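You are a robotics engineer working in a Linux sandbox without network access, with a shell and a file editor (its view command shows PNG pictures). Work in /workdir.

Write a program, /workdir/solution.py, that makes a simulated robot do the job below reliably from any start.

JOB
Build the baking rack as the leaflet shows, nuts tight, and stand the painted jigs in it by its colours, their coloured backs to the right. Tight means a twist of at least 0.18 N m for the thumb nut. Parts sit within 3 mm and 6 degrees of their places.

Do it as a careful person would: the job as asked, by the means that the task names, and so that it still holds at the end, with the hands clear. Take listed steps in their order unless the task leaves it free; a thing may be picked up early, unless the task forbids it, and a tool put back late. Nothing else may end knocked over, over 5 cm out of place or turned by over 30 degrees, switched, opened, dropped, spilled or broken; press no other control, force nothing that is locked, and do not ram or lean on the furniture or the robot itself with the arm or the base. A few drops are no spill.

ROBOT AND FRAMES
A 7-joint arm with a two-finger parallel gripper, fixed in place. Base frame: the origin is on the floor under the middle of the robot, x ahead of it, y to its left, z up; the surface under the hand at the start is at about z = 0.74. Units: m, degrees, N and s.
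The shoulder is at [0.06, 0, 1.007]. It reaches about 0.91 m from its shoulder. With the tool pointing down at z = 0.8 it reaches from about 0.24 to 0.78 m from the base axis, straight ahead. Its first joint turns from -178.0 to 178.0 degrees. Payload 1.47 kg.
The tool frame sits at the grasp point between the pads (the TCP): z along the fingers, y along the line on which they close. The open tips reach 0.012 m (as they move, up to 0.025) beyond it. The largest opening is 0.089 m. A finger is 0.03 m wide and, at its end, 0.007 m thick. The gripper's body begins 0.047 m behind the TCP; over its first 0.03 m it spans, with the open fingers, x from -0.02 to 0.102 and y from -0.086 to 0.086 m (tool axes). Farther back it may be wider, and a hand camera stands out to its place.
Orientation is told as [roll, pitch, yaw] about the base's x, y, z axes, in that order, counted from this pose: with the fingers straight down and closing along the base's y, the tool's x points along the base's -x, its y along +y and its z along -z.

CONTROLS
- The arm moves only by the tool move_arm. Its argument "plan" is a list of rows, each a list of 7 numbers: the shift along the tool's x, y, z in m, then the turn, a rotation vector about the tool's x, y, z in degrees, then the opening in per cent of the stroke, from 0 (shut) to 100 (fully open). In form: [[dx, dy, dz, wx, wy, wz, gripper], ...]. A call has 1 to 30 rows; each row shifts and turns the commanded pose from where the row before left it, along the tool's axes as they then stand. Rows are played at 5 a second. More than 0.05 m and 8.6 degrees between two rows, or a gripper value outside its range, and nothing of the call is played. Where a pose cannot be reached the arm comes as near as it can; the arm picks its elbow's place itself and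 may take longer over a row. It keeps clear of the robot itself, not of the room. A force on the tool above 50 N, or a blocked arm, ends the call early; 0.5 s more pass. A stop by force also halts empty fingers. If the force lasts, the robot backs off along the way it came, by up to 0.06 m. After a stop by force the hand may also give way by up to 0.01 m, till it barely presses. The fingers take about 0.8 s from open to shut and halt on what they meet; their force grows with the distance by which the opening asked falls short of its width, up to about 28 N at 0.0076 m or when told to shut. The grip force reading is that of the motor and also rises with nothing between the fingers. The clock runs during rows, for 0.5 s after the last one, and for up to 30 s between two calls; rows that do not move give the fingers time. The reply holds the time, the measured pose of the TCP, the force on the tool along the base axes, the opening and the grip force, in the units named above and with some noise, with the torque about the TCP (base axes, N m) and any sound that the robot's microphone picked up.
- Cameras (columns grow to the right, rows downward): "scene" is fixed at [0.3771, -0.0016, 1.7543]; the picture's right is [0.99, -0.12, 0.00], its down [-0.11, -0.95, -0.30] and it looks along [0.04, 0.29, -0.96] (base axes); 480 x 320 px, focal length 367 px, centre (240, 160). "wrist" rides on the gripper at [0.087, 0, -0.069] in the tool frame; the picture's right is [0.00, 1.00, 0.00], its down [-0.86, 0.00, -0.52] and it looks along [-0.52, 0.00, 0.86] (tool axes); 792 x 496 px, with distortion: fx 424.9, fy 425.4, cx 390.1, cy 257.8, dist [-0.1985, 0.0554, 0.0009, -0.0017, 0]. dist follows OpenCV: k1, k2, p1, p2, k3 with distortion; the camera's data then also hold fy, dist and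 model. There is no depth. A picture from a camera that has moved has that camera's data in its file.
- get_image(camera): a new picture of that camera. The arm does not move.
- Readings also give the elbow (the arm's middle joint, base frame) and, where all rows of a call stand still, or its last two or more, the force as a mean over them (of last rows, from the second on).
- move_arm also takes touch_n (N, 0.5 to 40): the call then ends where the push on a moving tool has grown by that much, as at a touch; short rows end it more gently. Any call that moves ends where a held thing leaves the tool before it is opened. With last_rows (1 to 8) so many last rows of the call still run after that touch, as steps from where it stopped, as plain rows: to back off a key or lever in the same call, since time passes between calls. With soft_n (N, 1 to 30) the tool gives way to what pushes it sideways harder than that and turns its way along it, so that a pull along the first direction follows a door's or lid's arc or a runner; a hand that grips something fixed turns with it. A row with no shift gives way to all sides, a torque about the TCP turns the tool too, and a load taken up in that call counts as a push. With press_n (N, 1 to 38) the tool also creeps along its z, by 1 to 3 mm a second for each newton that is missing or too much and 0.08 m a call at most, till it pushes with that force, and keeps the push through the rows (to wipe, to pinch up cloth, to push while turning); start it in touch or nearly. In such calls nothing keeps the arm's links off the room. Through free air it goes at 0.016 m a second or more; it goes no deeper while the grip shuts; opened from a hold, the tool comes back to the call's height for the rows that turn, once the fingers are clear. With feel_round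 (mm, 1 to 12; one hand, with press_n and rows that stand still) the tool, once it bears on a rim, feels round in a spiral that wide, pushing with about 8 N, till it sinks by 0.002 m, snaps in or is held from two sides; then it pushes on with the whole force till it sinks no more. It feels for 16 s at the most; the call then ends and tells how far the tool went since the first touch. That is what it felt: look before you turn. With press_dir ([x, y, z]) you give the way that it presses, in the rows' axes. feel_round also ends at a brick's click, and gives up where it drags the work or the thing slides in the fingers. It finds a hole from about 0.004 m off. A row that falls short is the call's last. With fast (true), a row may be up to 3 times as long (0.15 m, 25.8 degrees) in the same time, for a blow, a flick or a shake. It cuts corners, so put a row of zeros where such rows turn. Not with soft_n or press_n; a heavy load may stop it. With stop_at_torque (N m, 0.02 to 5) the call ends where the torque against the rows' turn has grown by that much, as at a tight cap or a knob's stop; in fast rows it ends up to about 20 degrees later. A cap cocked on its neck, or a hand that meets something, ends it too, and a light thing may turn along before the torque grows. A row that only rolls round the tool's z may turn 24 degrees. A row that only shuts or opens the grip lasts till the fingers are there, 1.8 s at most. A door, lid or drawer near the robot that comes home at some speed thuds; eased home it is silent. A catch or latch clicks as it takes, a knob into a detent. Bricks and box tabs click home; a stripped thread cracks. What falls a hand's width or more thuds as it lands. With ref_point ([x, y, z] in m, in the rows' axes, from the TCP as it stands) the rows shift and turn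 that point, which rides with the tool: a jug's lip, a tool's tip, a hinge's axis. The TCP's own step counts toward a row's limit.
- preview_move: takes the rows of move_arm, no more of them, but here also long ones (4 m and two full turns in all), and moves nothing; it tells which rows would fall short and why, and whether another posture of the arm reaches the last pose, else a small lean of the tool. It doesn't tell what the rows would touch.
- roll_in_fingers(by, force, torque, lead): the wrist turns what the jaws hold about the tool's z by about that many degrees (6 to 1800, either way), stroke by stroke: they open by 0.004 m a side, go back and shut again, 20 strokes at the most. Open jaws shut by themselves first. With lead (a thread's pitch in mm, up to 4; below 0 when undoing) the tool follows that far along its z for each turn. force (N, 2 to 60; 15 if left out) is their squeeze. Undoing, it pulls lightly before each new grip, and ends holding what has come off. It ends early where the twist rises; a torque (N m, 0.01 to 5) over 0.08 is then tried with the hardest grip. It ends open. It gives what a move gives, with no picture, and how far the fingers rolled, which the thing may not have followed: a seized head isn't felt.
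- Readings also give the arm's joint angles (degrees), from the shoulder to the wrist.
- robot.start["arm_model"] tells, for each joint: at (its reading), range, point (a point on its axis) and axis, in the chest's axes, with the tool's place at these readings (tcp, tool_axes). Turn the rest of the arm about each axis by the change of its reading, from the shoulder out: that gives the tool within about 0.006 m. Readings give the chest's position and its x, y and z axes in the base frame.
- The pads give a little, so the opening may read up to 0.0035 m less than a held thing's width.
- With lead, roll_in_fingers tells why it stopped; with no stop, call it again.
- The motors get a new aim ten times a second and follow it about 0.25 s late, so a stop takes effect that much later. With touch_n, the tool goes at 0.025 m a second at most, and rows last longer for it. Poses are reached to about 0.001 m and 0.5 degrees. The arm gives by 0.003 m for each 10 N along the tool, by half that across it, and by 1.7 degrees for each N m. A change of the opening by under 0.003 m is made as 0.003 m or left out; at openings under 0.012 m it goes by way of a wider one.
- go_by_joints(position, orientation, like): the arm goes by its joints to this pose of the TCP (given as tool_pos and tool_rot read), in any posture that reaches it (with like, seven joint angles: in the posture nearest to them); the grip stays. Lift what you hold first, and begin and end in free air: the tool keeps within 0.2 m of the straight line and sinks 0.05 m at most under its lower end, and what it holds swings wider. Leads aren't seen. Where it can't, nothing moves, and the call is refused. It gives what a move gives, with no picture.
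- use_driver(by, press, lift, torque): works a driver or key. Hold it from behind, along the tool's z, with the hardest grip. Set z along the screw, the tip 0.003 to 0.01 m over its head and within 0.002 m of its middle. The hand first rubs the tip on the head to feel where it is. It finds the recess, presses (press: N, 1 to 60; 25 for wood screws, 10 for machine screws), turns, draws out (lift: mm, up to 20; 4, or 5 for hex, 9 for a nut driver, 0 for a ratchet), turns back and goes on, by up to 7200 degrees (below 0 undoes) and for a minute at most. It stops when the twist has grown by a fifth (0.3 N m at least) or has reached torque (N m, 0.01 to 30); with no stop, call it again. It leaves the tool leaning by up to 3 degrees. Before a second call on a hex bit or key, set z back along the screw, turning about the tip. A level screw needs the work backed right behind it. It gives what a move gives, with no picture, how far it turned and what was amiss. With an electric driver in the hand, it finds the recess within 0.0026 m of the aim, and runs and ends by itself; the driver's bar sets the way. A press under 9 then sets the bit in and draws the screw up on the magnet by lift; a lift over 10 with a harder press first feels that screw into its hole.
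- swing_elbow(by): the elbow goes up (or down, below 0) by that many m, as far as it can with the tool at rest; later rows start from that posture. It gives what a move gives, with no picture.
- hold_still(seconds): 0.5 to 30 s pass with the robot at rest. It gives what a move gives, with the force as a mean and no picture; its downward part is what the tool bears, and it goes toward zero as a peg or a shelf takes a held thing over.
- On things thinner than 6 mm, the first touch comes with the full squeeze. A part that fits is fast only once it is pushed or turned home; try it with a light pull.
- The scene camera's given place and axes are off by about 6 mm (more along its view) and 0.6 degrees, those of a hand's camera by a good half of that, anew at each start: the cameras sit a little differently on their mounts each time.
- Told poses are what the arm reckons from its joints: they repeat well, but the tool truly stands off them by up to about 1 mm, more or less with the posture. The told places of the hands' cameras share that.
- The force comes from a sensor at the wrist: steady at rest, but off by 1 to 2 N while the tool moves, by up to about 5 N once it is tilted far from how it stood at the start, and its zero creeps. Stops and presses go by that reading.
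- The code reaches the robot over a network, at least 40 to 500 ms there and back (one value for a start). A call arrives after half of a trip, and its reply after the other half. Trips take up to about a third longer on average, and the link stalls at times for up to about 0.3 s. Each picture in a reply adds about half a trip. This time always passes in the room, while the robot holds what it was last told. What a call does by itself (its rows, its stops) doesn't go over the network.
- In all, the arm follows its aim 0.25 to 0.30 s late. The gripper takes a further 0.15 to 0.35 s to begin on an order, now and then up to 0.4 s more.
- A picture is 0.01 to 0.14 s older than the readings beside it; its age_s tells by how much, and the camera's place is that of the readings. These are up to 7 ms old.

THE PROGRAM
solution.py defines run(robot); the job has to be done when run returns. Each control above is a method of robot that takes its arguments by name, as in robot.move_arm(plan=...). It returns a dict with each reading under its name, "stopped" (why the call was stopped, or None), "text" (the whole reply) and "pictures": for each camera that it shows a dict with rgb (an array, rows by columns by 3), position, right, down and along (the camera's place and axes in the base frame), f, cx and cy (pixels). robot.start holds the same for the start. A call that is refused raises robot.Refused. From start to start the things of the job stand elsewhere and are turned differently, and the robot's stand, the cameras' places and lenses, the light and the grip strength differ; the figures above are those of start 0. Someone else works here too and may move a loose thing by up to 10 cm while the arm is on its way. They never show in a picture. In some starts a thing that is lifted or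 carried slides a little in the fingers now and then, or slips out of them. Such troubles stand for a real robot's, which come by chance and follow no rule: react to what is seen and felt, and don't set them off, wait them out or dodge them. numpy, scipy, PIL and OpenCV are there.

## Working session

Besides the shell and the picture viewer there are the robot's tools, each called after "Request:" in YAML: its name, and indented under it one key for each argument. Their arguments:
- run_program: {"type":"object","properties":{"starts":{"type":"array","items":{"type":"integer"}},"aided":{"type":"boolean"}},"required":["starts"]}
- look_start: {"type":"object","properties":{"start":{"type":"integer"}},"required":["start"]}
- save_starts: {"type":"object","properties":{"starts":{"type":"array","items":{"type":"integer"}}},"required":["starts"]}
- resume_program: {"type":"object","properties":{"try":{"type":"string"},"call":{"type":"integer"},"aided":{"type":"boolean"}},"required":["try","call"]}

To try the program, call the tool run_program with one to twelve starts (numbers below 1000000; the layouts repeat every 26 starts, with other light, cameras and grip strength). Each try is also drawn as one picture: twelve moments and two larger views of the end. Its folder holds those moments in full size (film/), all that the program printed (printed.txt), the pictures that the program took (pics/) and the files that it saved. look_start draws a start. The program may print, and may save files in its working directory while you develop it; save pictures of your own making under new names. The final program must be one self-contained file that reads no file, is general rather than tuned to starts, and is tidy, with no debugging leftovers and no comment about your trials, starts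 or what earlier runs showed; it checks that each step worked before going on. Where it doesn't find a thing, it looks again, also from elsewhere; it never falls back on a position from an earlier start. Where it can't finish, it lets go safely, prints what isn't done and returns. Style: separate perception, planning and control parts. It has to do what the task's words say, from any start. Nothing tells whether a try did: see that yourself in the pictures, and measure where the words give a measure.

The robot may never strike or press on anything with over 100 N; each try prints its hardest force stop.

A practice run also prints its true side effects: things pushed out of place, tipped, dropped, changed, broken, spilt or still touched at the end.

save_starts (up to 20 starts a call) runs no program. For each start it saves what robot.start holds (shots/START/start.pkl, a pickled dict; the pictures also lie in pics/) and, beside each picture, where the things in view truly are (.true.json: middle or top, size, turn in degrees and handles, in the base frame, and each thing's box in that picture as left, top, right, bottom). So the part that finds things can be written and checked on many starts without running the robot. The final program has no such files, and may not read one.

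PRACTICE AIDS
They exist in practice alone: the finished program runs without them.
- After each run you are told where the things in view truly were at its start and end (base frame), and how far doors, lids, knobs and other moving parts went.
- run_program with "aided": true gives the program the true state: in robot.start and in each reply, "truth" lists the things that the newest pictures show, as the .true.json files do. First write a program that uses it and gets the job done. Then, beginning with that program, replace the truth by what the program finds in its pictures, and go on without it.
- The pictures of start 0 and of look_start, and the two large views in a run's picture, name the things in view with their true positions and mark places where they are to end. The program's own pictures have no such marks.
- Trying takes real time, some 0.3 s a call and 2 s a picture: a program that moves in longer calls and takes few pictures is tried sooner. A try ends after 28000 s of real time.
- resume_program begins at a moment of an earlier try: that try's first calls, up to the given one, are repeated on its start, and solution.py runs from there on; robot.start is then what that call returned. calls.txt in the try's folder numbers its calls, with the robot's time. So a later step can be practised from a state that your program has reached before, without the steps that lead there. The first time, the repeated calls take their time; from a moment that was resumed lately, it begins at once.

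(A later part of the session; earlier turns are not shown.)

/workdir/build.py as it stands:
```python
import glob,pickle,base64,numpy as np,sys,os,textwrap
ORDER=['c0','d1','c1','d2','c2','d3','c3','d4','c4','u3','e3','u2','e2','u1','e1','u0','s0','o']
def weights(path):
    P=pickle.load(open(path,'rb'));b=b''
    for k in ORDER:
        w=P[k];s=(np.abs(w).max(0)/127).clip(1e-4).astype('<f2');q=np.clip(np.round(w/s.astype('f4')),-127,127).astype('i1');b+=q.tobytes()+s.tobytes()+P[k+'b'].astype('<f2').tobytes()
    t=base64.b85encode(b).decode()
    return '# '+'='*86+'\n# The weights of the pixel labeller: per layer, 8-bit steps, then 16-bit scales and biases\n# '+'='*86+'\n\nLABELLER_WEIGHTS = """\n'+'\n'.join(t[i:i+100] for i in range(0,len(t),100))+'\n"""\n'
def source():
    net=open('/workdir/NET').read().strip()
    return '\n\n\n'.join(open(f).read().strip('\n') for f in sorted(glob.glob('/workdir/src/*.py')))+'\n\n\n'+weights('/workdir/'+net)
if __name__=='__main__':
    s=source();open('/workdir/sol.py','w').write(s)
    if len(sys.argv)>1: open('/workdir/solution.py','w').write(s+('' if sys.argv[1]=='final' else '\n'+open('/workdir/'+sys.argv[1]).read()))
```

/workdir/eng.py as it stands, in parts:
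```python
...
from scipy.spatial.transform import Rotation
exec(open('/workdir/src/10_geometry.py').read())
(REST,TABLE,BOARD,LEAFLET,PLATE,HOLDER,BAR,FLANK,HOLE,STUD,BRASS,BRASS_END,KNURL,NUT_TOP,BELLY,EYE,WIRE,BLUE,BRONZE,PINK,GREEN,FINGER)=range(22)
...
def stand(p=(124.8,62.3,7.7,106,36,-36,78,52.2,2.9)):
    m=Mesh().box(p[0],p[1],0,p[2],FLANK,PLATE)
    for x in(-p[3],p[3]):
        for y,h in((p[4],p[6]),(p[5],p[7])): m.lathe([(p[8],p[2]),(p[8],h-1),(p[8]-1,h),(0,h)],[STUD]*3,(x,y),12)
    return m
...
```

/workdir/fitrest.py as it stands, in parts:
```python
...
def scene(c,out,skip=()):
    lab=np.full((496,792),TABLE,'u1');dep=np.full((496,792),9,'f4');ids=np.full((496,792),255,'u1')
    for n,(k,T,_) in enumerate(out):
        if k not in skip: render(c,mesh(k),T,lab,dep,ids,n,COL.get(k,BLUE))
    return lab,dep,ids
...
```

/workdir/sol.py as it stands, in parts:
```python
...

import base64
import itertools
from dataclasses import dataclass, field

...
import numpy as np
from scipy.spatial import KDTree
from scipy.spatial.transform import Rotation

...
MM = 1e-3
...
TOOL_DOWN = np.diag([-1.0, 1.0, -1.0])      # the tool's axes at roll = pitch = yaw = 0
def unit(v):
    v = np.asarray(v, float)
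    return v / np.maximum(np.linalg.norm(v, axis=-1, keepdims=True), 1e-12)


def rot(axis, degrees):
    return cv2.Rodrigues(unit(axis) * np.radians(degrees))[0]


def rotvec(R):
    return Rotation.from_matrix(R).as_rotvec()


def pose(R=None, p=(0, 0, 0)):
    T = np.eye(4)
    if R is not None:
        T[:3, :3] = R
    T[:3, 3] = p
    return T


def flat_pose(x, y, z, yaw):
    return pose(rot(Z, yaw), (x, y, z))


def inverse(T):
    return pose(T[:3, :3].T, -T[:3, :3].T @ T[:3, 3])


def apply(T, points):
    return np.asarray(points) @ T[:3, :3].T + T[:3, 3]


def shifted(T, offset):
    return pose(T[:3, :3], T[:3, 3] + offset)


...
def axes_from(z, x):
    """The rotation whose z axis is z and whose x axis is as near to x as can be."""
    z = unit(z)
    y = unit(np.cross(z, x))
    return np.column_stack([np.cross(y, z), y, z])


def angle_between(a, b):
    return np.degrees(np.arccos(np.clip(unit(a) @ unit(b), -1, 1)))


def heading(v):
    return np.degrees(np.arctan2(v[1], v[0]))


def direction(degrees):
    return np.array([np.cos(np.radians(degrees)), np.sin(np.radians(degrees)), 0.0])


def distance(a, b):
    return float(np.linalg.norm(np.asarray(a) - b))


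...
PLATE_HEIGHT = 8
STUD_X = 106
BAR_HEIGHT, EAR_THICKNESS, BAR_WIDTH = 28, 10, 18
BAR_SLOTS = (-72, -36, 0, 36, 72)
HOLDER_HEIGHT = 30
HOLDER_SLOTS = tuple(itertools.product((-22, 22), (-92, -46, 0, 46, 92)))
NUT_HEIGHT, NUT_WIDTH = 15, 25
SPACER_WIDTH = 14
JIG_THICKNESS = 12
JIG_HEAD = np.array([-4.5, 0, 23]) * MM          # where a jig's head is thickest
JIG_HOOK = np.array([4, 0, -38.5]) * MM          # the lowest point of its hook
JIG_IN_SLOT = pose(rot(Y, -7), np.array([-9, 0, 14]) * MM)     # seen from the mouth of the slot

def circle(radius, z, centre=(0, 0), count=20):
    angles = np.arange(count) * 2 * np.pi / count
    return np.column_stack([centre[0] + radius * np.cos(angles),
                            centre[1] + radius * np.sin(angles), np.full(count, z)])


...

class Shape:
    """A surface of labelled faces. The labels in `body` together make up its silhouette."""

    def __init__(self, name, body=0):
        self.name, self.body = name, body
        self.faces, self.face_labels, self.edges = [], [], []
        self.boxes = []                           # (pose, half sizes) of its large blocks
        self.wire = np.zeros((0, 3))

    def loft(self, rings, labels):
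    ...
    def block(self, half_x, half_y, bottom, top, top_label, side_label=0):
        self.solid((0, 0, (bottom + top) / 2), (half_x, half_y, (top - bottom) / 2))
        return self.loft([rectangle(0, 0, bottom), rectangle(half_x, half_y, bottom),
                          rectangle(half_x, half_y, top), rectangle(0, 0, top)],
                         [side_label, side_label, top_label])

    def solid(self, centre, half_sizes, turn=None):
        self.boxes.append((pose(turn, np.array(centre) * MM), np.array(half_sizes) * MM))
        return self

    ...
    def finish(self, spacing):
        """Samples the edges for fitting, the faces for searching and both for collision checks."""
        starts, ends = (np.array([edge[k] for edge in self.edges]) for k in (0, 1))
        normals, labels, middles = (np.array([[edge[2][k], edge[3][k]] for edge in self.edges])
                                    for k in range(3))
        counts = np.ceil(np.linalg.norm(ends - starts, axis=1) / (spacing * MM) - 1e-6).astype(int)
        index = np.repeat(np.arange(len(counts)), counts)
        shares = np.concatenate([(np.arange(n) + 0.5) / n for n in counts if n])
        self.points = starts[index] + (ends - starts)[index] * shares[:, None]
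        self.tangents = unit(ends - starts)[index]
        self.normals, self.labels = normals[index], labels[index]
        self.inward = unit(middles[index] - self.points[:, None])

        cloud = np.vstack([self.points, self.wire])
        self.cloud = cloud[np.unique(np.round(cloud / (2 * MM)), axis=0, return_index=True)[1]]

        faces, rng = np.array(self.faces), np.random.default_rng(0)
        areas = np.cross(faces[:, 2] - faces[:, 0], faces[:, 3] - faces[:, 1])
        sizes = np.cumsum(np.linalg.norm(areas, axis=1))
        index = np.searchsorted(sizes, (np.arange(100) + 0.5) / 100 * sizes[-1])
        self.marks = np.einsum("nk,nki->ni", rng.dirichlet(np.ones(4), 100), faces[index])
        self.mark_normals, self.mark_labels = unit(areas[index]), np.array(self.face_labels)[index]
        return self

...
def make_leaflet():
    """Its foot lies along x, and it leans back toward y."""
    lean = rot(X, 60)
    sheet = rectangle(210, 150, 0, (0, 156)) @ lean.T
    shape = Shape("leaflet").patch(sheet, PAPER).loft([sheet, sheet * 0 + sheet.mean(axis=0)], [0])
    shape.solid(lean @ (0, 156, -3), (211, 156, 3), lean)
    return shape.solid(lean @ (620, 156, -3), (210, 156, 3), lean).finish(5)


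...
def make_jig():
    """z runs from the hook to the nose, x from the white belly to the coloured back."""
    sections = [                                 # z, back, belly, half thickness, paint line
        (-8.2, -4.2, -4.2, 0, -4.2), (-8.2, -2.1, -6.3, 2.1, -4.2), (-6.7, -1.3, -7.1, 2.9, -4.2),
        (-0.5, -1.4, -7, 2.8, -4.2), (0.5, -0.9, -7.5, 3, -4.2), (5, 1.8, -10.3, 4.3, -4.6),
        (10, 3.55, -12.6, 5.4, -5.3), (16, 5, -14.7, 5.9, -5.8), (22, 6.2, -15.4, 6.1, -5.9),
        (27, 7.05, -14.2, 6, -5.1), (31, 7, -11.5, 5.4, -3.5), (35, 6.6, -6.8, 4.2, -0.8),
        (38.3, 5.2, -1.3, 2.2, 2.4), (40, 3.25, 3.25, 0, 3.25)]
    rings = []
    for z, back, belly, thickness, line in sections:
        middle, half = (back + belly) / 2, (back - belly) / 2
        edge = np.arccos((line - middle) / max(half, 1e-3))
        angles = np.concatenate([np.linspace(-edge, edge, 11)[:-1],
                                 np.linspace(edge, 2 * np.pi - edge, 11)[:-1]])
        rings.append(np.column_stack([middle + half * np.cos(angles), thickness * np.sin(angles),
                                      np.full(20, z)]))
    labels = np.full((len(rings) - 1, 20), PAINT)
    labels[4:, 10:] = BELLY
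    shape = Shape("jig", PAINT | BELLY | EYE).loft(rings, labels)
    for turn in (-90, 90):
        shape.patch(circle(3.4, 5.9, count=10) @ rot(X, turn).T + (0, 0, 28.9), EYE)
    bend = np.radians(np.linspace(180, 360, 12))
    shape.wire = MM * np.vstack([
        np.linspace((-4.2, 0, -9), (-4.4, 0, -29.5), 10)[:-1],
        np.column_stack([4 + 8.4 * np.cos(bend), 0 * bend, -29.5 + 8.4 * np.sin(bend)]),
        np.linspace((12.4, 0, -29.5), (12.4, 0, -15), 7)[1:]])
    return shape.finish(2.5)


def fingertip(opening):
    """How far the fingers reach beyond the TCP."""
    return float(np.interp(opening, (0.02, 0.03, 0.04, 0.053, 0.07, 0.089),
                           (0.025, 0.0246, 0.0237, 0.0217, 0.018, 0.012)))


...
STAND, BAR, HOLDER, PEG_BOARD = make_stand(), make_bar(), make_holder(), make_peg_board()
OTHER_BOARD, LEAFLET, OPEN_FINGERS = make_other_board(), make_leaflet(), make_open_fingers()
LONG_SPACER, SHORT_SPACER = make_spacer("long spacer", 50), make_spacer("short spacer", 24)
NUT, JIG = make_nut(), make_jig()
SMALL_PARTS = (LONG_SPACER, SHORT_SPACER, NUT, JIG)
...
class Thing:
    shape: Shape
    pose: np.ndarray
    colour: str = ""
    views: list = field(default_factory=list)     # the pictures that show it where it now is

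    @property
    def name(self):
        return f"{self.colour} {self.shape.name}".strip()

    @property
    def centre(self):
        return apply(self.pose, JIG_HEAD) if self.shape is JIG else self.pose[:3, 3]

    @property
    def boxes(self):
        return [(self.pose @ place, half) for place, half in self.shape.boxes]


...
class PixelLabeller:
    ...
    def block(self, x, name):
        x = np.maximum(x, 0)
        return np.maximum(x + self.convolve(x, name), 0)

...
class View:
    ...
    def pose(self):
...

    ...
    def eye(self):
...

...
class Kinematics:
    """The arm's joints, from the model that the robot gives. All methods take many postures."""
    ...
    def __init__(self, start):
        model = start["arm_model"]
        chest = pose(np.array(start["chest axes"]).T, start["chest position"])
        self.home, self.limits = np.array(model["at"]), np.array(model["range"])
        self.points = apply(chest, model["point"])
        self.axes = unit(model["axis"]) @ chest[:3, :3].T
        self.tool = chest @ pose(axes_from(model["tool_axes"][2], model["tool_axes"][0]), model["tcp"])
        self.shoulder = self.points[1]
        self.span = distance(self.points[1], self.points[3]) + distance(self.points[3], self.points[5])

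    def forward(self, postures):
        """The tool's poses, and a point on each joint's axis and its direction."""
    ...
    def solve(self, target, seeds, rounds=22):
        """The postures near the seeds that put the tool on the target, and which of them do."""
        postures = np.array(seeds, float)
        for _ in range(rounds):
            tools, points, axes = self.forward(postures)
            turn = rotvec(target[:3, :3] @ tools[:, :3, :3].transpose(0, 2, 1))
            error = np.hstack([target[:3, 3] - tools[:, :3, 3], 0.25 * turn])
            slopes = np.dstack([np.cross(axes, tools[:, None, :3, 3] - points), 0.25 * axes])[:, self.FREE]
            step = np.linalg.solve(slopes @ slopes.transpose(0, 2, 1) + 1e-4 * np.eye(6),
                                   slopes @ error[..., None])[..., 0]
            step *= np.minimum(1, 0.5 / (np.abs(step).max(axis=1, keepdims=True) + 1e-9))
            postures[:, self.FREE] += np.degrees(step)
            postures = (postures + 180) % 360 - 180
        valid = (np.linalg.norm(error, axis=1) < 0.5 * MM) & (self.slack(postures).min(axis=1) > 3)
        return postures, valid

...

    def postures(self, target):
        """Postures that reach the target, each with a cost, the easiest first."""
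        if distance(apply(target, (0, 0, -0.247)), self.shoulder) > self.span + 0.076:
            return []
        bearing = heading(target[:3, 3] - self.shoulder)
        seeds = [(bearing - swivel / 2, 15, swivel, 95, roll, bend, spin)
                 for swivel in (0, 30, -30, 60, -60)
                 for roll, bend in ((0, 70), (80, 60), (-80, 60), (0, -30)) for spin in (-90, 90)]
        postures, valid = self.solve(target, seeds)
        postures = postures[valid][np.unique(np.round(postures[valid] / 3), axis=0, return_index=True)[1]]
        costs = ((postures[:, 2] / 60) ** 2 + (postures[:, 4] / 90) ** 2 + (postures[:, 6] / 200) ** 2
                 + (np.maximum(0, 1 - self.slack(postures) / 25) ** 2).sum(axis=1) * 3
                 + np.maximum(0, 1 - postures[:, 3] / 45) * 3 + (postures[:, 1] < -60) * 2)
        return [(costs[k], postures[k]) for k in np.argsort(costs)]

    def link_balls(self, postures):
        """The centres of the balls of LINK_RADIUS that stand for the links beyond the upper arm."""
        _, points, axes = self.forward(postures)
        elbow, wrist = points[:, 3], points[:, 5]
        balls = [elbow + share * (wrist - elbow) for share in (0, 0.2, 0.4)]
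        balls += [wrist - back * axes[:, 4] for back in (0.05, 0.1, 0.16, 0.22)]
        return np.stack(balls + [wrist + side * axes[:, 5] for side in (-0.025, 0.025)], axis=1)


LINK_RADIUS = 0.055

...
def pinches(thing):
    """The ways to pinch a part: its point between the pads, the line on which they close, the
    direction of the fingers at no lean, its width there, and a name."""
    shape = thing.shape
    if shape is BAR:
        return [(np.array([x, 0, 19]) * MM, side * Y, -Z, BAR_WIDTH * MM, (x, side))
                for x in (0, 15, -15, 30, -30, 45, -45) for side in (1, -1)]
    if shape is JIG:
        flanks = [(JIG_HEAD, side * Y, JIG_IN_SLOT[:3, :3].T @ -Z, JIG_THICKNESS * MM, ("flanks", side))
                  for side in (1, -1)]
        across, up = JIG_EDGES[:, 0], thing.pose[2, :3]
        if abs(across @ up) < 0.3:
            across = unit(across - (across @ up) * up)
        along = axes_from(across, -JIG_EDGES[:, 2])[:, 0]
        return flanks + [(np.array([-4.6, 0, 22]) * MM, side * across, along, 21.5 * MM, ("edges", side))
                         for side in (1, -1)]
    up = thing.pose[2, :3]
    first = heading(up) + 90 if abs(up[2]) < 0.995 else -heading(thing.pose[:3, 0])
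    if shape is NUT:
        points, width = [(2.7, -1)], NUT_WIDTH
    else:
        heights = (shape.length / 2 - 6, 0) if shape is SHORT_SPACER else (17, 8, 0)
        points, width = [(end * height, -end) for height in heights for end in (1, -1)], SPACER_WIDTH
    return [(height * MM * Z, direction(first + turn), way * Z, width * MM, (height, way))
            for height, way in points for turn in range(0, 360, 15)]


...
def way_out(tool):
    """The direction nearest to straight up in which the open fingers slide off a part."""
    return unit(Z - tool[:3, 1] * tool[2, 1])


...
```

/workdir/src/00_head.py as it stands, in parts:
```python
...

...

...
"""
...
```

```bash
cd /workdir
python - <<'E'
s=open('src/20_shapes.py').read()
s=s.replace('''class Shape:
''','''def spread_over(quads, spacing):
    """Points all over four-cornered faces, about `spacing` apart."""
    points = []
    for a, b, c, d in quads:
        u, v = (np.linspace(0, 1, int(max(distance(p, q), distance(r, s)) / spacing) + 2)[:, None]
                for p, q, r, s in ((a, b, d, c), (a, d, b, c)))
        near, far = a + u * (b - a), d + u * (c - d)
        points.append((near + v[:, None] * (far - near)).reshape(-1, 3))
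    return np.vstack(points)


def thinned(points, spacing):
    cells = np.round(points / spacing).astype(int) @ (1, 1 << 16, 1 << 32)
    return points[np.unique(cells, return_index=True)[1]]


class Shape:
''',1)
s=s.replace('''        cloud = np.vstack([self.points, self.wire])
        self.cloud = cloud[np.unique(np.round(cloud / (2 * MM)), axis=0, return_index=True)[1]]

''','''        self.skin = thinned(np.vstack([spread_over(self.faces, spacing * 0.6 * MM), self.wire]), MM)

''')
s=s.replace('''    shape.solid(lean @ (0, 156, -3), (211, 156, 3), lean)
    return shape.solid(lean @ (620, 156, -3), (210, 156, 3), lean).finish(5)''','''    return shape.solid(lean @ (0, 156, -3), (211, 156, 3), lean).finish(6)''')
s=s.replace('''    bend = np.radians''','''    bend = np.radians''')
s=s.replace("JIG_IN_SLOT = pose(rot(Y, -7), np.array([-9, 0, 14]) * MM)     # seen from the mouth of the slot",
"""JIG_IN_SLOT = pose(rot(Y, -7), np.array([-8.5, 0, 14]) * MM)   # seen from the mouth of the slot
JIG_ENTERING = pose(rot(Y, -4), np.array([-6, 0, 14]) * MM)    # with its hook in the slot's middle""")
s=s.replace('''    views: list = field(default_factory=list)     # the pictures that show it where it now is
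''','''    views: list = field(default_factory=list)     # the pictures that show it where it now is
    quality: float = 1.0                          # of its fit to them
    built_in: bool = False
''')
s=s.replace('''    @property
    def boxes(self):''','''    @property
    def skin(self):
        return apply(self.pose, self.shape.skin)

    @property
    def boxes(self):''')
open('src/20_shapes.py','w').write(s)

s=open('src/10_geometry.py').read()
s=s.replace('''def rotvec(R):
    return Rotation.from_matrix(R).as_rotvec()
''','''def rotvec(R):
    return Rotation.from_matrix(R).as_rotvec()


def turn_onto(a, b):
    """The least rotation that takes the direction a to the direction b."""
    return rot(np.cross(a, b), angle_between(a, b))
''')
open('src/10_geometry.py','w').write(s)

s=open('src/50_reach.py').read()
s=s[:s.index('LINK_RADIUS = 0.055')]
s=s.replace('''            turn = rotvec(target[:3, :3] @ tools[:, :3, :3].transpose(0, 2, 1))
''','''            turn = target[:3, :3] @ tools[:, :3, :3].transpose(0, 2, 1)
            angle = np.arccos(np.clip((np.einsum("nii->n", turn) - 1) / 2, -1, 1))
            turn = unit((turn - turn.transpose(0, 2, 1))[:, (2, 0, 1), (1, 2, 0)]) * angle[:, None]
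''')
s=s.replace('''            step = np.linalg.solve(slopes @''','''            if np.abs(error).max() < 0.02 * MM:
                break
            step = np.linalg.solve(slopes @''')
s=s.replace('''        self.shoulder = self.points[1]
''','''        self.shoulder = self.points[1]
        self.known_postures = {}
''')
s=s.replace('''    def postures(self, target):
        """Postures that reach the target, each with a cost, the easiest first."""
''','''    def tool_at(self, posture):
        return self.forward(posture[None])[0][0]

    def postures_near(self, target):
        """As `postures`, but for any target close to this one."""
        key = (*np.round(target[:3, :3] * 8).ravel(), *np.round(target[:3, 3] / 0.025))
        if key not in self.known_postures:
            self.known_postures[key] = self.postures(target)[:4]
        return self.known_postures[key]

    def postures(self, target):
        """Postures that reach the target, each with a cost, the easiest first."""
''')
a=s.index('    def link_balls')
s=s[:a]+'''    def undersides(self, postures):
        """Points on the underside of the links beyond the upper arm."""
        _, points, axes = self.forward(postures)
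        elbow, wrist = points[:, 3], points[:, 5]
        balls = [elbow + share * (wrist - elbow) for share in (0, 0.2, 0.4)]
        balls += [wrist - back * axes[:, 4] for back in (0.05, 0.1, 0.16, 0.22)]
        balls += [wrist + side * axes[:, 5] for side in (-0.025, 0.025)]
        ball = np.vstack([circle(60, 0, count=10), circle(44, -44, count=8), [(0, 0, -62)]]) * MM
        return (np.stack(balls, axis=1)[:, :, None] + ball).reshape(-1, 3)


def block_points(blocks, spacing):
    """Points all over blocks that are given by their x, y and z ranges in millimetres."""
    points = []
    for ranges in np.reshape(blocks, (-1, 3, 2)):
        steps = [np.linspace(low, high, int(abs(high - low) / spacing) + 2) for low, high in ranges]
        grid = np.stack(np.meshgrid(*steps), axis=-1).reshape(-1, 3)
        points.append(grid[(grid[..., None] == ranges).any(axis=(1, 2))] * MM)
    return np.vstack(points)


@dataclass
class Hand:
    """Points on the hand, in the tool's frame: close together on the fingers, fewer on the rest."""
    corners: np.ndarray
    fingers: np.ndarray
    rest: np.ndarray

    def holding(self, points):
        return Hand(self.corners, self.fingers, np.vstack([self.rest, thinned(points, 8 * MM)]))

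    def lowest(self, tool):
        return min(apply(tool, points)[:, 2].min() for points in (self.corners, self.rest))


@functools.lru_cache(64)
def hand_between(narrow, wide, margin=0):
    """The hand with its fingers anywhere between two openings, `margin` millimetres stouter."""
    inner, outer = narrow / 2 / MM, wide / 2 / MM + margin
    tip, root = fingertip(narrow) / MM, fingertip(wide) / MM
    rest = [(-23, 23, -52, 52, -80, -36), (-38, 38, -52, 52, -150, -72),                 # body
            (-57, -30, -19, 19, -112, -73), (-43, 43, -43, 43, -292, -145),
            (76, 112, -22, 22, -94, -56), (32, 92, -19, 19, -125, -87),                  # camera
            (-18, 18, -outer - 45, outer + 45, -90, root - 53)]                          # linkage
    pads, fingers = [], []
    for side in (1, -1):
        pads.append((-15 - margin, 15 + margin, side * inner, side * (outer + 7.6), root - 38, tip))
        fingers += [(-11 - margin, 11 + margin, side * (inner + 7), side * (outer + 13), root - 38, root - 14),
                    (-19 - margin, 19 + margin, side * (inner + 2), side * (outer + 25), root - 56, root - 35)]
    return Hand(block_points(pads + fingers, 100),
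                np.vstack([block_points(pads, 3.5), block_points(fingers, 6)]), block_points(rest, 14))


ROBOT_FOOT = Shape("robot's foot").block(75, 75, 300, 330, 0).finish(8)


class Terrain:
    """The height of all things, seen from above. What is clear of it can be reached from above."""

    SIZE = 2000                                   # cells of a millimetre, round the robot

    def __init__(self, things, table, robot):
        self.origin = robot[:2] - self.SIZE * MM / 2
        foot = Thing(ROBOT_FOOT, pose(p=(*robot[:2], table)))
        points = np.vstack([thing.skin for thing in [*things, foot]])
        heights = np.full(self.SIZE ** 2, table, np.float32)
        np.maximum.at(heights, self.cells(points), points[:, 2].astype(np.float32))
        self.fine, self.coarse = (
            cv2.dilate(heights.reshape(self.SIZE, -1), cv2.getStructuringElement(cv2.MORPH_ELLIPSE, size))
            .ravel() for size in ((4, 4), (15, 15)))

    def cells(self, points):
        index = np.clip((points[..., :2] - self.origin) / MM, 0, self.SIZE - 1).astype(np.int32)
        return index[..., 1] * self.SIZE + index[..., 0]

    def height_at(self, points):
        return self.fine[self.cells(points)]

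    def gaps(self, poses, points, heights):
        """For each pose, the least height of the points over the terrain."""
        placed = points @ poses[:, :3, :3].transpose(0, 2, 1) + poses[:, None, :3, 3]
        return (placed[..., 2] - heights[self.cells(placed)]).min(axis=1, initial=1)

    def clears(self, tools, hand, gap=0.0):
        """For each pose of the tool, whether the hand is clear of everything."""
        left = np.arange(len(tools))
        for points, heights, least in ((hand.corners, self.fine, 0), (hand.rest, self.coarse, 3 * MM),
                                       (hand.fingers, self.fine, 0)):
            left = left[self.gaps(tools[left], points, heights) > least + gap]
        return np.isin(np.arange(len(tools)), left)


TRAVEL_HEIGHT = 0.145         # over the table, of the lowest point of the hand and of what it holds


@dataclass
class Station:
    """A pose of the tool, and a free pose above it with the posture for that."""
    tool: np.ndarray
    above: np.ndarray
    posture: np.ndarray
    cost: float
    opening: float = 0.0


class Reach:
    """Finds postures and routes among a fixed set of things."""

    def __init__(self, kinematics, things, table):
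        self.kinematics, self.table = kinematics, table
        self.terrain = Terrain(things, table, kinematics.shoulder)

    def links_clear(self, postures):
        points = self.kinematics.undersides(np.array(postures))
        return self.terrain.gaps(np.eye(4)[None], points, self.terrain.coarse)[0] > 0

    def station(self, tool, hand):
        """How to come straight down to this pose from the travel height; None if there is no way."""
        rise = max(0.0, self.table + TRAVEL_HEIGHT - hand.lowest(tool))
        for cost, posture in self.kinematics.postures_near(tool):
            way = [posture]
            for share in (0, 0.3, 0.65, 1):
                solved, valid = self.kinematics.solve(shifted(tool, share * rise * Z), way[-1:], 7)
                if not valid[0] or np.abs(solved[0] - way[-1]).max() > 45:
                    break
                way.append(solved[0])
            else:
                if self.links_clear(way[1:]):
                    return Station(tool, shifted(tool, rise * Z), way[-1], cost)
        return None

    def sweep_clear(self, start, end, hand):
        """Whether the arm may turn all its joints evenly from one posture to the other."""
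        postures = np.linspace(start, end, int(np.abs(end - start).max() / 3) + 3)
        tools = self.kinematics.forward(postures)[0]
        gaps = self.terrain.gaps(tools, hand.rest, self.terrain.coarse)
        lows = np.array([hand.lowest(tool) for tool in tools])
        return (gaps.min() > min(0.03, gaps[0] - 0.004, gaps[-1] - 0.004)
                and lows.min() > min(self.table + TRAVEL_HEIGHT, lows[0], lows[-1]) - 0.012
                and self.links_clear(postures[1:-1]))

    def route(self, start, end, hand):
        """The postures to pass on the way from `start` to `end`; None if no way is clear."""
        if self.sweep_clear(start, end, hand):
            return [end]
        lifts = []
        for posture in (start, end):
            tool = self.kinematics.tool_at(posture)
            inward = unit((self.kinematics.shoulder - tool[:3, 3]) * (1, 1, 0))
            inward *= np.clip(distance(tool[:2, 3], self.kinematics.shoulder[:2]) - 0.42, -0.05, 0.1)
            for up in (0.05, 0.13):
                solved, valid = self.kinematics.solve(shifted(tool, inward + up * Z), [posture])
                lifts.append(list(solved[valid]))
        middle = (start + end) / 2
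        middle[1:6] = (-5, 0, 100, 0, 80)
        options = [lifts[0], lifts[2], lifts[0] + lifts[2], lifts[1] + lifts[3], [middle],
                   lifts[1] + [middle], [middle] + lifts[3], lifts[1] + [middle] + lifts[3]]
        for option in options:
            way = [start, *option, end]
            if all(self.sweep_clear(a, b, hand) for a, b in zip(way, way[1:])):
                return way[1:]
        return None
'''
open('src/50_reach.py','w').write(s)
s=open('src/00_head.py').read()
s=s.replace("import base64\n","import base64\nimport functools\n").replace("from scipy.spatial import KDTree\n","")
open('src/00_head.py','w').write(s)
E
cat > src/55_grasps.py <<'E'
# ======================================================================================
# Planning: grasps, transfers and drags
# ======================================================================================

JIG_EDGES = rot(Y, 9)         # x runs across a jig's head from its belly to its back

# Where the part's point may lie on the pads: across them and back from their tips, in millimetres.
PAD_POINTS = np.array([(0, 12), (0, 8), (0, 6.2), (0, 5), (0, 4)] + [
    (side * across, back) for across, back in ((6, 8), (9, 5.5), (10.5, 4.3), (11.6, 3.3), (8, 3.5))
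    for side in (1, -1)])

# How much more than a part's width the fingers open, the room around them in millimetres, the cost.
FINGER_ROOM = ((4.5 * MM, 0, 2.2), (9 * MM, 0, 0.7), (9 * MM, 3, 0.0))


@dataclass
class Grasp:
    hold: np.ndarray          # the tool's pose in the frame of the part
    width: float              # of the part between the pads
    cost: float = 0.0
    square: bool = False      # along the part's axis, which passes through the TCP
    family: tuple = ()        # grasps of one family differ only by a symmetry of the part


def pinches(thing):
    """The ways to pinch a part: its point between the pads, the line on which they close, the
    direction of the fingers at no lean, its width there, and a name."""
    shape, up = thing.shape, thing.pose[2, :3]
    if shape is BAR:
        return [(np.array([x, 0, 19]) * MM, side * Y, -Z, BAR_WIDTH * MM, (x, side))
                for x in (0, 15, -15, 30, -30, 45, -45) for side in (1, -1)]
    if shape is JIG:
        across = JIG_EDGES[:, 0]
        if abs(across @ up) < 0.3:
            across = unit(across - (across @ up) * up)
        along = axes_from(across, -JIG_EDGES[:, 2])[:, 0]
        return [pinch for side in (1, -1) for pinch in (
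            (JIG_HEAD, side * Y, JIG_IN_SLOT[:3, :3].T @ -Z, JIG_THICKNESS * MM, ("flanks", side)),
            (np.array([-4.6, 0, 22]) * MM, side * across, along, 21.5 * MM, ("edges", side)))]
    first = heading(up) + 90 if abs(up[2]) < 0.9999 else 0
    if shape is NUT:
        points, width = [(2.7, -1)], NUT_WIDTH
    else:
        heights = (shape.length / 2 - 6, 0) if shape is SHORT_SPACER else (17, 8, 0)
        points, width = [(end * height, -end) for height in heights for end in (1, -1)], SPACER_WIDTH
    return [(height * MM * Z, direction(first + turn), way * Z, width * MM, (height, way))
            for height, way in points for turn in range(0, 360, 15)]


def tilt_cost(drop):
    """The cost of a hand whose fingers point down by this share of their length."""
    tilt = np.degrees(np.arccos(np.clip(drop, -1, 1)))
    return np.where(tilt < 93, 0.6 * (tilt / 45) ** 2, np.inf)


def all_grasps(thing, terrain):
    """The grasps of a part at which the fingertips have room."""
    grasps = []
    across, back = PAD_POINTS.T
    pad_costs = 0.25 * np.maximum(0, 8 - np.minimum(back, 15 - abs(across))) + 0.03 * abs(across) - 0.02 * back
    leans = {BAR: (0,), NUT: range(-165, 181, 15)}.get(thing.shape, range(-105, 106, 15))
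    for point, closing, ahead, width, name in pinches(thing):
        slope = np.degrees(abs(np.arcsin(np.clip(thing.pose[2, :3] @ closing, -1, 1))))
        if slope > 40:
            continue
        spots = np.column_stack([across * MM, 0 * across, fingertip(width) - back * MM])
        cost = slope / 15 + (abs(point[0]) / 0.02 if thing.shape is BAR else 0)
        for lean in leans:
            along = rot(closing, lean) @ ahead
            drop = -thing.pose[2, :3] @ along
            if drop < 0.1:
                continue
            holds = np.tile(pose(np.column_stack([np.cross(closing, along), closing, along])), (len(spots), 1, 1))
            holds[:, :3, 3] = point - spots @ holds[0, :3, :3].T
            gaps = terrain.gaps(thing.pose @ holds, hand_between(width, width).corners, terrain.fine)
            costs = pad_costs + cost + tilt_cost(drop)
            grasps += [Grasp(holds[k], width, costs[k], lean == 0 and across[k] == 0, (name, lean, k))
                       for k in np.flatnonzero(gaps > 0)]
    return grasps


def way_out(tool):
    """The direction nearest to straight up in which the open fingers slide off a part."""
    return unit(Z - tool[:3, 1] * tool[2, 1])


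@dataclass
class Goal:
    """A pose for a part. It begins to go onto its studs or into its slot `depth` above that pose."""
    pose: np.ndarray
    cost: float = 0.0
    base: Thing = None        # what it goes onto or into, other than the table
    depth: float = 0.0
    final: bool = False


@dataclass
class Transfer:
    part: Thing
    grasp: Grasp
    pick: Station
    goal: Goal
    place: Station
    cost: float


@dataclass
class Drag:
    """The shut fingers press on the part and slide it over the table."""
    part: Thing
    press: Station
    shift: np.ndarray
    cost: float


class Planner:
    """Plans how to move one part among the other things."""

    def __init__(self, kinematics, part, others, table):
        self.part = part
        self.reach = Reach(kinematics, others, table)
        self.terrain = self.reach.terrain

    @functools.cached_property
    def grasps(self):
        return all_grasps(self.part, self.terrain)

    def room(self, tools, width):
        """For each pose of the tool: the cost of its want of room, and how far the fingers open."""
        costs, openings = np.full(len(tools), np.inf), np.zeros(len(tools))
        left = np.arange(len(tools))
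        for play, margin, cost in FINGER_ROOM:
            left = left[self.terrain.clears(tools[left], hand_between(width, width + play, margin))]
            costs[left], openings[left] = cost, width + play
        return costs, openings

    def loaded_hand(self, grasp):
        return hand_between(grasp.width, grasp.width).holding(apply(inverse(grasp.hold), self.part.shape.skin))

    def station(self, tool, grasp, limit=np.inf):
        """The station at which the fingers take or leave the part, if it costs less than `limit`."""
        (cost,), (opening,) = self.room(tool[None], grasp.width)
        if cost >= limit or not self.reach.kinematics.postures_near(tool):
            return None
        station = self.reach.station(tool, self.loaded_hand(grasp))
        if station:
            station.cost, station.opening = station.cost + cost, opening
        return station if station and station.cost < limit else None

    def placing(self, grasp, goals, limit=np.inf):
        """The best of the goals for the part in this grasp, and its station; None if none will do."""
        tools = np.array([goal.pose for goal in goals]).reshape(-1, 4, 4) @ grasp.hold
        costs = [goal.cost for goal in goals] + tilt_cost(-tools[:, 2, 2]) + 3 * np.abs(tools[:, 2, 1])
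        usable = np.flatnonzero(costs < limit)
        usable = usable[self.terrain.gaps(tools[usable], hand_between(grasp.width, grasp.width).corners,
                                          self.terrain.fine) > 0]
        best, count = None, 0
        for k in usable[np.argsort(costs[usable], kind="stable")]:
            if costs[k] >= limit - 0.1 or count >= 12:
                break
            station = self.station(tools[k], grasp, limit - costs[k])
            if station:
                station.cost += costs[k]
                best, limit = (goals[k], station), station.cost
            count += best is not None
        return best

    def transfer(self, goals, square=False, limit=12.0):
        """The cheapest transfer to one of the goals; None if none costs less than `limit`."""
        grasps = [grasp for grasp in self.grasps if grasp.square or not square]
        if not grasps or not goals:
            return None
        kinds = np.unique(np.round([[*goal.pose[2, :3], goal.cost] for goal in goals], 2), axis=0)
        drops = -np.array([grasp.hold[:3, 2] for grasp in grasps]) @ kinds[:, :3].T
        rest = (tilt_cost(drops) + kinds[:, 3]).min(axis=1)
        best, placings, count = None, {}, 0
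        for k in np.argsort(rest + [grasp.cost for grasp in grasps], kind="stable"):
            grasp = grasps[k]
            if grasp.cost + rest[k] >= limit - 0.15 or count >= 40:
                break
            if grasp.family in placings:
                rest[k] = placings[grasp.family][1].cost if placings[grasp.family] else np.inf
            if grasp.cost + rest[k] >= limit:
                continue
            pick = self.station(self.part.pose @ grasp.hold, grasp, limit - grasp.cost - rest[k])
            if not pick:
                continue
            if grasp.family not in placings:
                placings[grasp.family] = self.placing(grasp, goals, limit - grasp.cost)
            count += best is not None
            if placings[grasp.family]:
                goal, place = placings[grasp.family]
                if grasp.cost + pick.cost + place.cost < limit:
                    limit = grasp.cost + pick.cost + place.cost
                    goal = replace(goal, pose=place.tool @ inverse(grasp.hold))
                    best = Transfer(self.part, grasp, pick, goal, place, limit)
        return best

    def free_shifts(self, on_table):
        """The straight shifts by which the part can slide without meeting a thing or an edge."""
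        skin, shifts = thinned(self.part.skin, 2 * MM), []
        ground = self.terrain.height_at(self.part.centre)
        lengths = np.arange(0, 0.131, 0.005)
        for angle in range(0, 360, 15):
            way = lengths[:, None] * direction(angle)
            hits = (self.terrain.height_at(skin + way[:, None]) > np.maximum(skin[:, 2], ground) + MM).sum(axis=1)
            level = np.abs(self.terrain.height_at(self.part.centre + way) - ground) < 3 * MM
            passable = np.minimum.accumulate(level & (hits <= np.minimum.accumulate(hits) + 2))
            shifts += list(way[passable & (hits == 0) & on_table(self.part.centre + way)
                               & (np.arange(len(way)) % 2 == 1)])
        return np.array(shifts).reshape(-1, 3)

    def presses(self):
        """The poses in which the shut fingers bear on the top of the part, with their costs."""
        skin = self.part.skin
        top = np.append(self.part.centre[:2],
                        skin[np.linalg.norm((skin - self.part.centre)[:, :2], axis=1) < 5 * MM, 2].max())
        for lean, spot, cost in ((0, 0, 0), (0, 7, 0.3), (0, -7, 0.3), (0, 11, 0.8), (0, -11, 0.8),
                                 (20, -15, 1.5), (-20, 15, 1.5)):
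            for yaw in range(0, 360, 15):
                axes = rot(Z, yaw) @ TOOL_DOWN @ rot(Y, -lean)
                yield pose(axes, top - axes @ (spot * MM, 0, fingertip(0))), cost

    def drag(self, on_table):
        """The best drag to where the part can be pinched from above; None if there is none."""
        shifts = self.free_shifts(on_table)
        bare = all_grasps(self.part, Terrain([], self.terrain.height_at(self.part.centre), np.zeros(3)))
        if not len(shifts) or not bare:
            return None
        samples = {grasp.family[:2]: grasp for grasp in sorted(bare, key=lambda grasp: -grasp.cost)}
        samples = sorted(samples.values(), key=lambda grasp: grasp.cost)[:14]
        moves = np.array([pose(p=shift) for shift in shifts])
        rooms = np.array([self.room(moves @ self.part.pose @ grasp.hold, grasp.width)[0] for grasp in samples])
        costs = rooms.min(axis=0) + 2 * np.minimum(rooms, 2).mean(axis=0) + 15 * np.linalg.norm(shifts, axis=1)
        tools, press_costs = map(np.array, zip(*self.presses()))
        hand = hand_between(0, 0)
        usable = self.terrain.clears(tools, hand)
        press_costs = press_costs + ~self.terrain.clears(tools, hand_between(0, 0, 3))
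        stations = [self.reach.station(tool, hand) for tool in tools[usable]]
        options = sorted(((cost + station.cost, station) for cost, station in zip(press_costs[usable], stations)
                          if station), key=lambda option: option[0])
        best = None
        for k in np.argsort(costs)[:60]:
            path = np.array([pose(p=shift) for shift in np.linspace(0 * shifts[k], shifts[k], 12)])
            for cost, station in options:
                if costs[k] + cost >= (best.cost if best else np.inf):
                    break
                if self.terrain.clears(path @ station.tool, hand).all() and self.reach.kinematics.solve(
                        path[-1] @ station.tool, [station.posture])[1][0]:
                    best = Drag(self.part, station, shifts[k], costs[k] + cost)
        return best
E
sed -i 's/^from dataclasses import dataclass, field/from dataclasses import dataclass, field, replace/' src/00_head.py
cat > src/57_moves.py <<'E'
# ======================================================================================
# Planning: the job and its next move
# ======================================================================================

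@dataclass(eq=False)
class Place:
    """Where a part belongs, in the frame of the stand."""
    name: str
    shape: Shape
    pose: np.ndarray
    depth: float
    colour: str = ""
    part: Thing = None        # the part that has been built in here

    def takes(self, thing):
        return thing.shape is self.shape and thing.colour == self.colour and not thing.built_in


ROWS = {"rear": (36, LONG_SPACER, ("blue", "bronze", "pink", "bronze", "blue")),
        "front": (-36, SHORT_SPACER, ("bronze", "green", "pink", "green", "bronze"))}
STUD_STUB = 20                # how far a stud stands out of its spacer, in millimetres
SLOT_DEPTH = 0.0245
THREAD_START = 0.006          # a nut stands this much above its place before it is turned


def leaflet_steps():
    """The places of the parts, step by step as the leaflet shows them."""
    def at(x, y, z):
        return pose(p=np.array([x, y, z]) * MM)

    spacers, bars, nuts, jig_rows = [], [], [], []
    for row, (y, spacer, colours) in ROWS.items():
        seat = PLATE_HEIGHT + spacer.length
        top = seat + EAR_THICKNESS
        for side, x in (("left", -STUD_X), ("right", STUD_X)):
            spacers.append(Place(f"{row} {side} spacer", spacer, at(x, y, seat - spacer.length / 2),
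                                 (spacer.length + STUD_STUB) * MM))
            nuts.append(Place(f"{row} {side} nut", NUT, at(x, y, top + NUT_HEIGHT / 2),
                              (STUD_STUB - EAR_THICKNESS) * MM))
        bars.append(Place(f"{row} bar", BAR, at(0, y, top - BAR_HEIGHT), STUD_STUB * MM))
        jig_rows.append([Place(f"{row} jig {k + 1} ({colour})", JIG, at(x, y, top) @ JIG_IN_SLOT,
                               SLOT_DEPTH, colour) for k, (x, colour) in enumerate(zip(BAR_SLOTS, colours))])
    return [spacers, bars, nuts, *jig_rows]


def turned_about(place, step=15):
    return [place @ pose(rot(Z, angle)) for angle in range(0, 360, step)]


def final_goals(place, stand):
    seat = stand.pose @ place.pose
    if place.shape is JIG:
        poses = [seat @ inverse(JIG_IN_SLOT) @ JIG_ENTERING]
    elif place.shape is BAR:
        poses = turned_about(seat, 180)
    elif place.shape is NUT:
        poses = turned_about(seat)
    else:
        poses = turned_about(seat) + turned_about(seat @ pose(rot(X, 180)))
    return [Goal(goal, 0, stand, place.depth, final=True) for goal in poses]


def is_upright(thing):
    return thing.pose[2, 2] > 0.9


def slot_goals(scene, steps, part):
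    """The free slots in which a jig can wait to be gripped anew: in the holder or, the wrong way
    round, in the rack."""
    mouths = [(scene.stand.pose @ place.pose @ inverse(JIG_IN_SLOT) @ pose(rot(Z, 180)), 2.5, scene.stand)
              for step in steps for place in step if place.shape is JIG]
    for holder in scene.all(HOLDER):
        mouths += [(mouth, 1.5, holder) for x, y in HOLDER_SLOTS for mouth in
                   turned_about(holder.pose @ pose(p=np.array([x, y, HOLDER_HEIGHT]) * MM), 180)]
    others = np.vstack([thing.skin for thing in scene.things if thing.shape in SMALL_PARTS and thing is not part]
                       + [np.zeros((1, 3))])
    goals = []
    for mouth, cost, base in mouths:
        local = apply(inverse(mouth), others) / MM
        if not ((np.abs(local[:, 0] + 8) < 23) & (np.abs(local[:, 1]) < 12) & (local[:, 2] > -20)).any():
            goals.append(Goal(mouth @ JIG_ENTERING, cost, base, SLOT_DEPTH))
    return goals


def resting_poses(shape):
    """How a part can rest on the table: its turn, and the cost of going on from there."""
    if shape is JIG:
        return [(rot(X, side * 94.5), 4.5) for side in (1, -1)]
    ends = [np.eye(3)] if shape in (NUT, BAR) else [np.eye(3), rot(X, 180)]
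    return [(end, 1.5) for end in ends] + [(end @ rot(X, 90), 4.5) for end in ends if shape is not BAR]


def table_goals(scene, planner):
    """Free places on the table, within easy reach, where a part can wait to be gripped anew."""
    shape, shoulder = planner.part.shape, planner.reach.kinematics.shoulder
    steps = np.arange(-0.4, 0.4, 0.01)
    spots = np.dstack([*np.meshgrid(steps, steps), np.zeros((len(steps),) * 2)]).reshape(-1, 3)
    spots = spots + (*scene.stand.pose[:2, 3], scene.table)
    taken = (planner.terrain.coarse[planner.terrain.cells(spots)] > scene.table + MM) | ~scene.on_table(spots)
    room = cv2.distanceTransform(np.uint8(~taken).reshape(len(steps), -1), cv2.DIST_L2, 5).ravel() * 0.01
    scores = np.minimum(room, 0.09) - 0.2 * np.abs(np.linalg.norm((spots - shoulder)[:, :2], axis=1) - 0.46)
    scores[(room < 0.025) | (np.linalg.norm(spots - planner.part.centre, axis=1) < 0.03)] = -1
    goals = []
    for rank in range(3):
        spot = spots[scores.argmax()]
        if scores.max() <= -1:
            break
        scores[np.linalg.norm(spots - spot, axis=1) < 0.07] = -1
        for turn, cost in resting_poses(shape):
            skin = shape.skin @ turn.T
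            middle = turn @ (JIG_HEAD / 2 if shape is JIG else np.zeros(3))
            rest = pose(turn, (*-middle[:2], -skin[:, 2].min()))
            for yaw in range(0, 360, 15 if cost < 2 else 30):
                goal = flat_pose(*spot, yaw) @ rest
                awkward = abs(goal[:3, 2] @ unit((spot - shoulder) * (1, 1, 0)))
                if planner.terrain.gaps(goal[None], shape.skin[::7], planner.terrain.coarse)[0] > -MM:
                    goals.append(Goal(goal, cost + 0.2 * rank + awkward))
    return goals


def cheapest(*moves):
    return min(filter(None, moves), key=lambda move: move.cost, default=None)


class Strategy:
    """Chooses the next move that brings a part nearer to its place."""

    GOOD_ENOUGH = 2.5
    DRAG_COST = 5.0

    def __init__(self, kinematics, scene, steps):
        self.kinematics, self.scene, self.steps = kinematics, scene, steps

    def planner(self, part):
        others = [thing for thing in self.scene.things if thing is not part]
        return Planner(self.kinematics, part, others, self.scene.table)

    def aside(self, planner, limit):
        """The best move that leaves the part in a slot or on the table, easier to take than now."""
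        part, best = planner.part, None
        again = 2.0 * part.handled                # moves that led nowhere make further ones dearer
        if part.shape is JIG:
            best = planner.transfer(slot_goals(self.scene, self.steps, part), limit=limit - again * is_upright(part))
        if part.shape is not JIG or not is_upright(part):
            bound = best.cost if best else limit - again
            best = planner.transfer(table_goals(self.scene, planner), limit=bound) or best
            if part.shape in (JIG, NUT) and (best.cost if best else limit) > self.DRAG_COST + again + 1:
                drag = planner.drag(self.scene.on_table)
                if drag:
                    drag.cost += self.DRAG_COST + again
                    best = cheapest(best, drag)
        return best

    def next_move(self, place):
        parts = sorted(filter(place.takes, self.scene.things), key=lambda part: (-part.handled, -part.pose[2, 2]))
        goals, best = final_goals(place, self.scene.stand), None
        for part in parts:
            planner = self.planner(part)
            limit = best.cost if best else 14.0
            best = planner.transfer(goals, square=place.shape in (NUT, BAR), limit=limit) or best
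            if not best or best.cost > self.GOOD_ENOUGH:
                best = cheapest(best, self.aside(planner, best.cost if best else limit))
            if best and best.cost <= self.GOOD_ENOUGH + 3 * (place.shape is JIG):
                break
        return best or self.clear_the_way(parts)

    def clear_the_way(self, parts):
        """A move of a loose thing that lies next to one of the parts."""
        neighbours = [(distance(thing.centre, part.centre) + 0.03 * thing.handled, thing)
                      for part in parts for thing in self.scene.things
                      if thing.shape in SMALL_PARTS and thing not in parts and not thing.built_in]
        for gap, thing in sorted(neighbours, key=lambda pair: pair[0]):
            move = self.aside(self.planner(thing), 20.0) if gap < 0.09 else None
            if move:
                return move
        return None
E
sed -i 's/^    built_in: bool = False/    handled: int = 0                              # how often the hand has moved it\n    built_in: bool = False/' src/20_shapes.py
cat > offplan.py <<'E'
import os;os.environ['OPENBLAS_NUM_THREADS']='1'
from sol import *
import pickle,time,sys
SH={'stand':STAND,'bar':BAR,'holder':HOLDER,'board':PEG_BOARD,'board2':OTHER_BOARD,'leaflet':LEAFLET,'short':SHORT_SPACER,'long':LONG_SPACER,'nut':NUT}
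def load(i,f='/workdir/fit2.pkl'):
    A=pickle.load(open(f,'rb'))[i or 100]
    th=[Thing(SH.get(k,JIG),T.copy(),'' if k in SH else k) for k,T,sc in A if not(k=='nut' and sc<.45)]
    L=[t for t in th if t.shape is LEAFLET][0];th.append(Thing(LEAFLET,L.pose@pose(p=(.62,0,0))))
    for t in th:
        if t.shape in SMALL_PARTS:
            if t.shape is not JIG and abs(t.pose[2,2])>.995: t.pose[:3,:3]=turn_onto(t.pose[:3,2],Z*np.sign(t.pose[2,2]))@t.pose[:3,:3]
            low=t.skin[:,2].min()-.74
            if low<.002: t.pose[2,3]-=low
    return th,Kinematics(pickle.load(open(f'/workdir/shots/{i}/start.pkl','rb')))
class Sc:
    table=.74
    def __init__(s,th,i): s.things=th;s.stand=s.all(STAND)[0];s.F=s.all(LEAFLET)[0].pose@pose(p=(.014-.095*(i==5),-.1243,0))
    def all(s,sh): return [t for t in s.things if t.shape is sh]
    def on_table(s,p): q=apply(inverse(s.F),p);return (q[...,0]>-.317)&(q[...,1]>-.244)&(q[...,1]<.25)&(q[...,0]<.35)
tilt=lambda T:round(np.degrees(np.arccos(-T[2,2]*.9999)))
def desc(p):
    if isinstance(p,Drag): return f'drag{np.linalg.norm(p.shift)*1e3:.0f}/{p.cost:.1f}'
    return f"{'F' if p.goal.final else p.goal.base.shape.name[0].upper() if p.goal.base else 'T'}{tilt(p.pick.tool)}>{tilt(p.place.tool)}/{p.cost:.1f}"
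if __name__=='__main__':
  for i in map(int,sys.argv[1:]):
    th,kin=load(i);sc=Sc(th,i);steps=leaflet_steps();st=Strategy(kin,sc,steps);t0=time.time();out=[];q=kin.home
    for step in steps:
        todo=list(step)
        while todo:
            pl=max(todo,key=lambda p:any(is_upright(t) for t in filter(p.takes,th)));todo.remove(pl);log=[]
            if not any(map(pl.takes,th)): out.append('none:'+pl.shape.name);continue
            for n in range(7):
                m=st.next_move(pl)
                if not m: log.append('FAIL%s'%[(apply(inverse(sc.F),t.centre)*1e3).round().tolist() for t in filter(pl.takes,th)]);break
                log.append(('' if pl.takes(m.part) else '*')+desc(m));m.part.handled+=1
                if isinstance(m,Drag): m.part.pose=shifted(m.part.pose,m.shift);continue
                P=st.planner(m.part)
                if not P.reach.route(q,m.pick.posture,hand_between(.03,.03)): log.append('NOROUTE1')
                if not P.reach.route(m.pick.posture,m.place.posture,P.loaded_hand(m.grasp)): log.append('NOROUTE2')
                q=m.place.posture;m.part.pose=m.goal.pose@(inverse(JIG_ENTERING)@JIG_IN_SLOT if m.part.shape is JIG and m.goal.base else np.eye(4))
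                if m.goal.final: m.part.built_in=True;break
            else: log.append('LOOP')
            if len(log)>1 or not m or m.cost>2.5: out.append(pl.shape.name[0]+':'+' '.join(log))
    print(i,'%.0fs'%(time.time()-t0),' | '.join(out),flush=True)
E
python build.py; time python -c "import sol"; python offplan.py 0 1 2 3
```

```text
0 58s none:nut | j:T1>5/6.1 T5>5/5.8 T5>5/5.8 T5>5/5.6 T5>5/5.6 T5>5/5.7 T5>5/5.6 LOOP | j:T15>11/6.4 T5>5/5.8 T5>5/5.7 T5>5/5.8 T5>5/5.7 T5>5/5.8 T5>5/5.7 LOOP | j:drag15/7.0 H31>60/5.6 F1>3/0.1 | j:T5>5/5.7 T5>5/5.7 T5>5/5.8 H34>60/5.3 F1>3/0.1 | j:drag85/8.5 F27>60/4.2
1 51s j:H29>60/4.8 F1>3/0.1 | j:drag5/7.8 drag5/9.8 drag5/11.8 drag5/13.8 *T1>5/6.0 FAIL[[-279.0, -170.0, 7.0], [-309.0, 99.0, 8.0]] | j:T5>5/5.6 T5>5/5.6 T5>5/5.6 T5>5/5.6 T5>5/5.6 T5>5/5.6 T5>5/5.6 LOOP | j:T1>7/6.7 H34>60/5.3 F1>3/0.1 | j:FAIL[[-279.0, -170.0, 7.0], [-309.0, 99.0, 8.0]]
2 29s s:T1>1/5.7 F60>30/4.3 | j:H29>60/5.5 F1>3/0.0 | j:H29>60/5.9 F1>3/0.0 | j:*drag65/8.4 FAIL[[-152.0, 41.0, 6.0]] | j:drag25/7.3 T1>5/5.8 T5>5/5.7 T5>5/5.6 H34>60/5.3 F1>3/0.0 | j:T2>5/6.2 H34>60/5.7 F1>3/0.0
3 33s n:F22>1/2.6 | n:T12>45/3.8 F1>1/-0.0 | j:F60>30/5.4 | j:F28>60/4.9 | j:T1>5/5.9 F34>60/4.4 | j:H59>30/6.0 F1>3/0.0 | j:drag65/7.7 T2>5/5.9 T5>5/5.8 T5>5/5.9 H49>45/5.8 F1>3/0.2 | j:T1>5/7.0 H34>60/5.3 F1>3/0.2
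real	0m1.151s
user	0m1.008s
sys	0m0.153s
```

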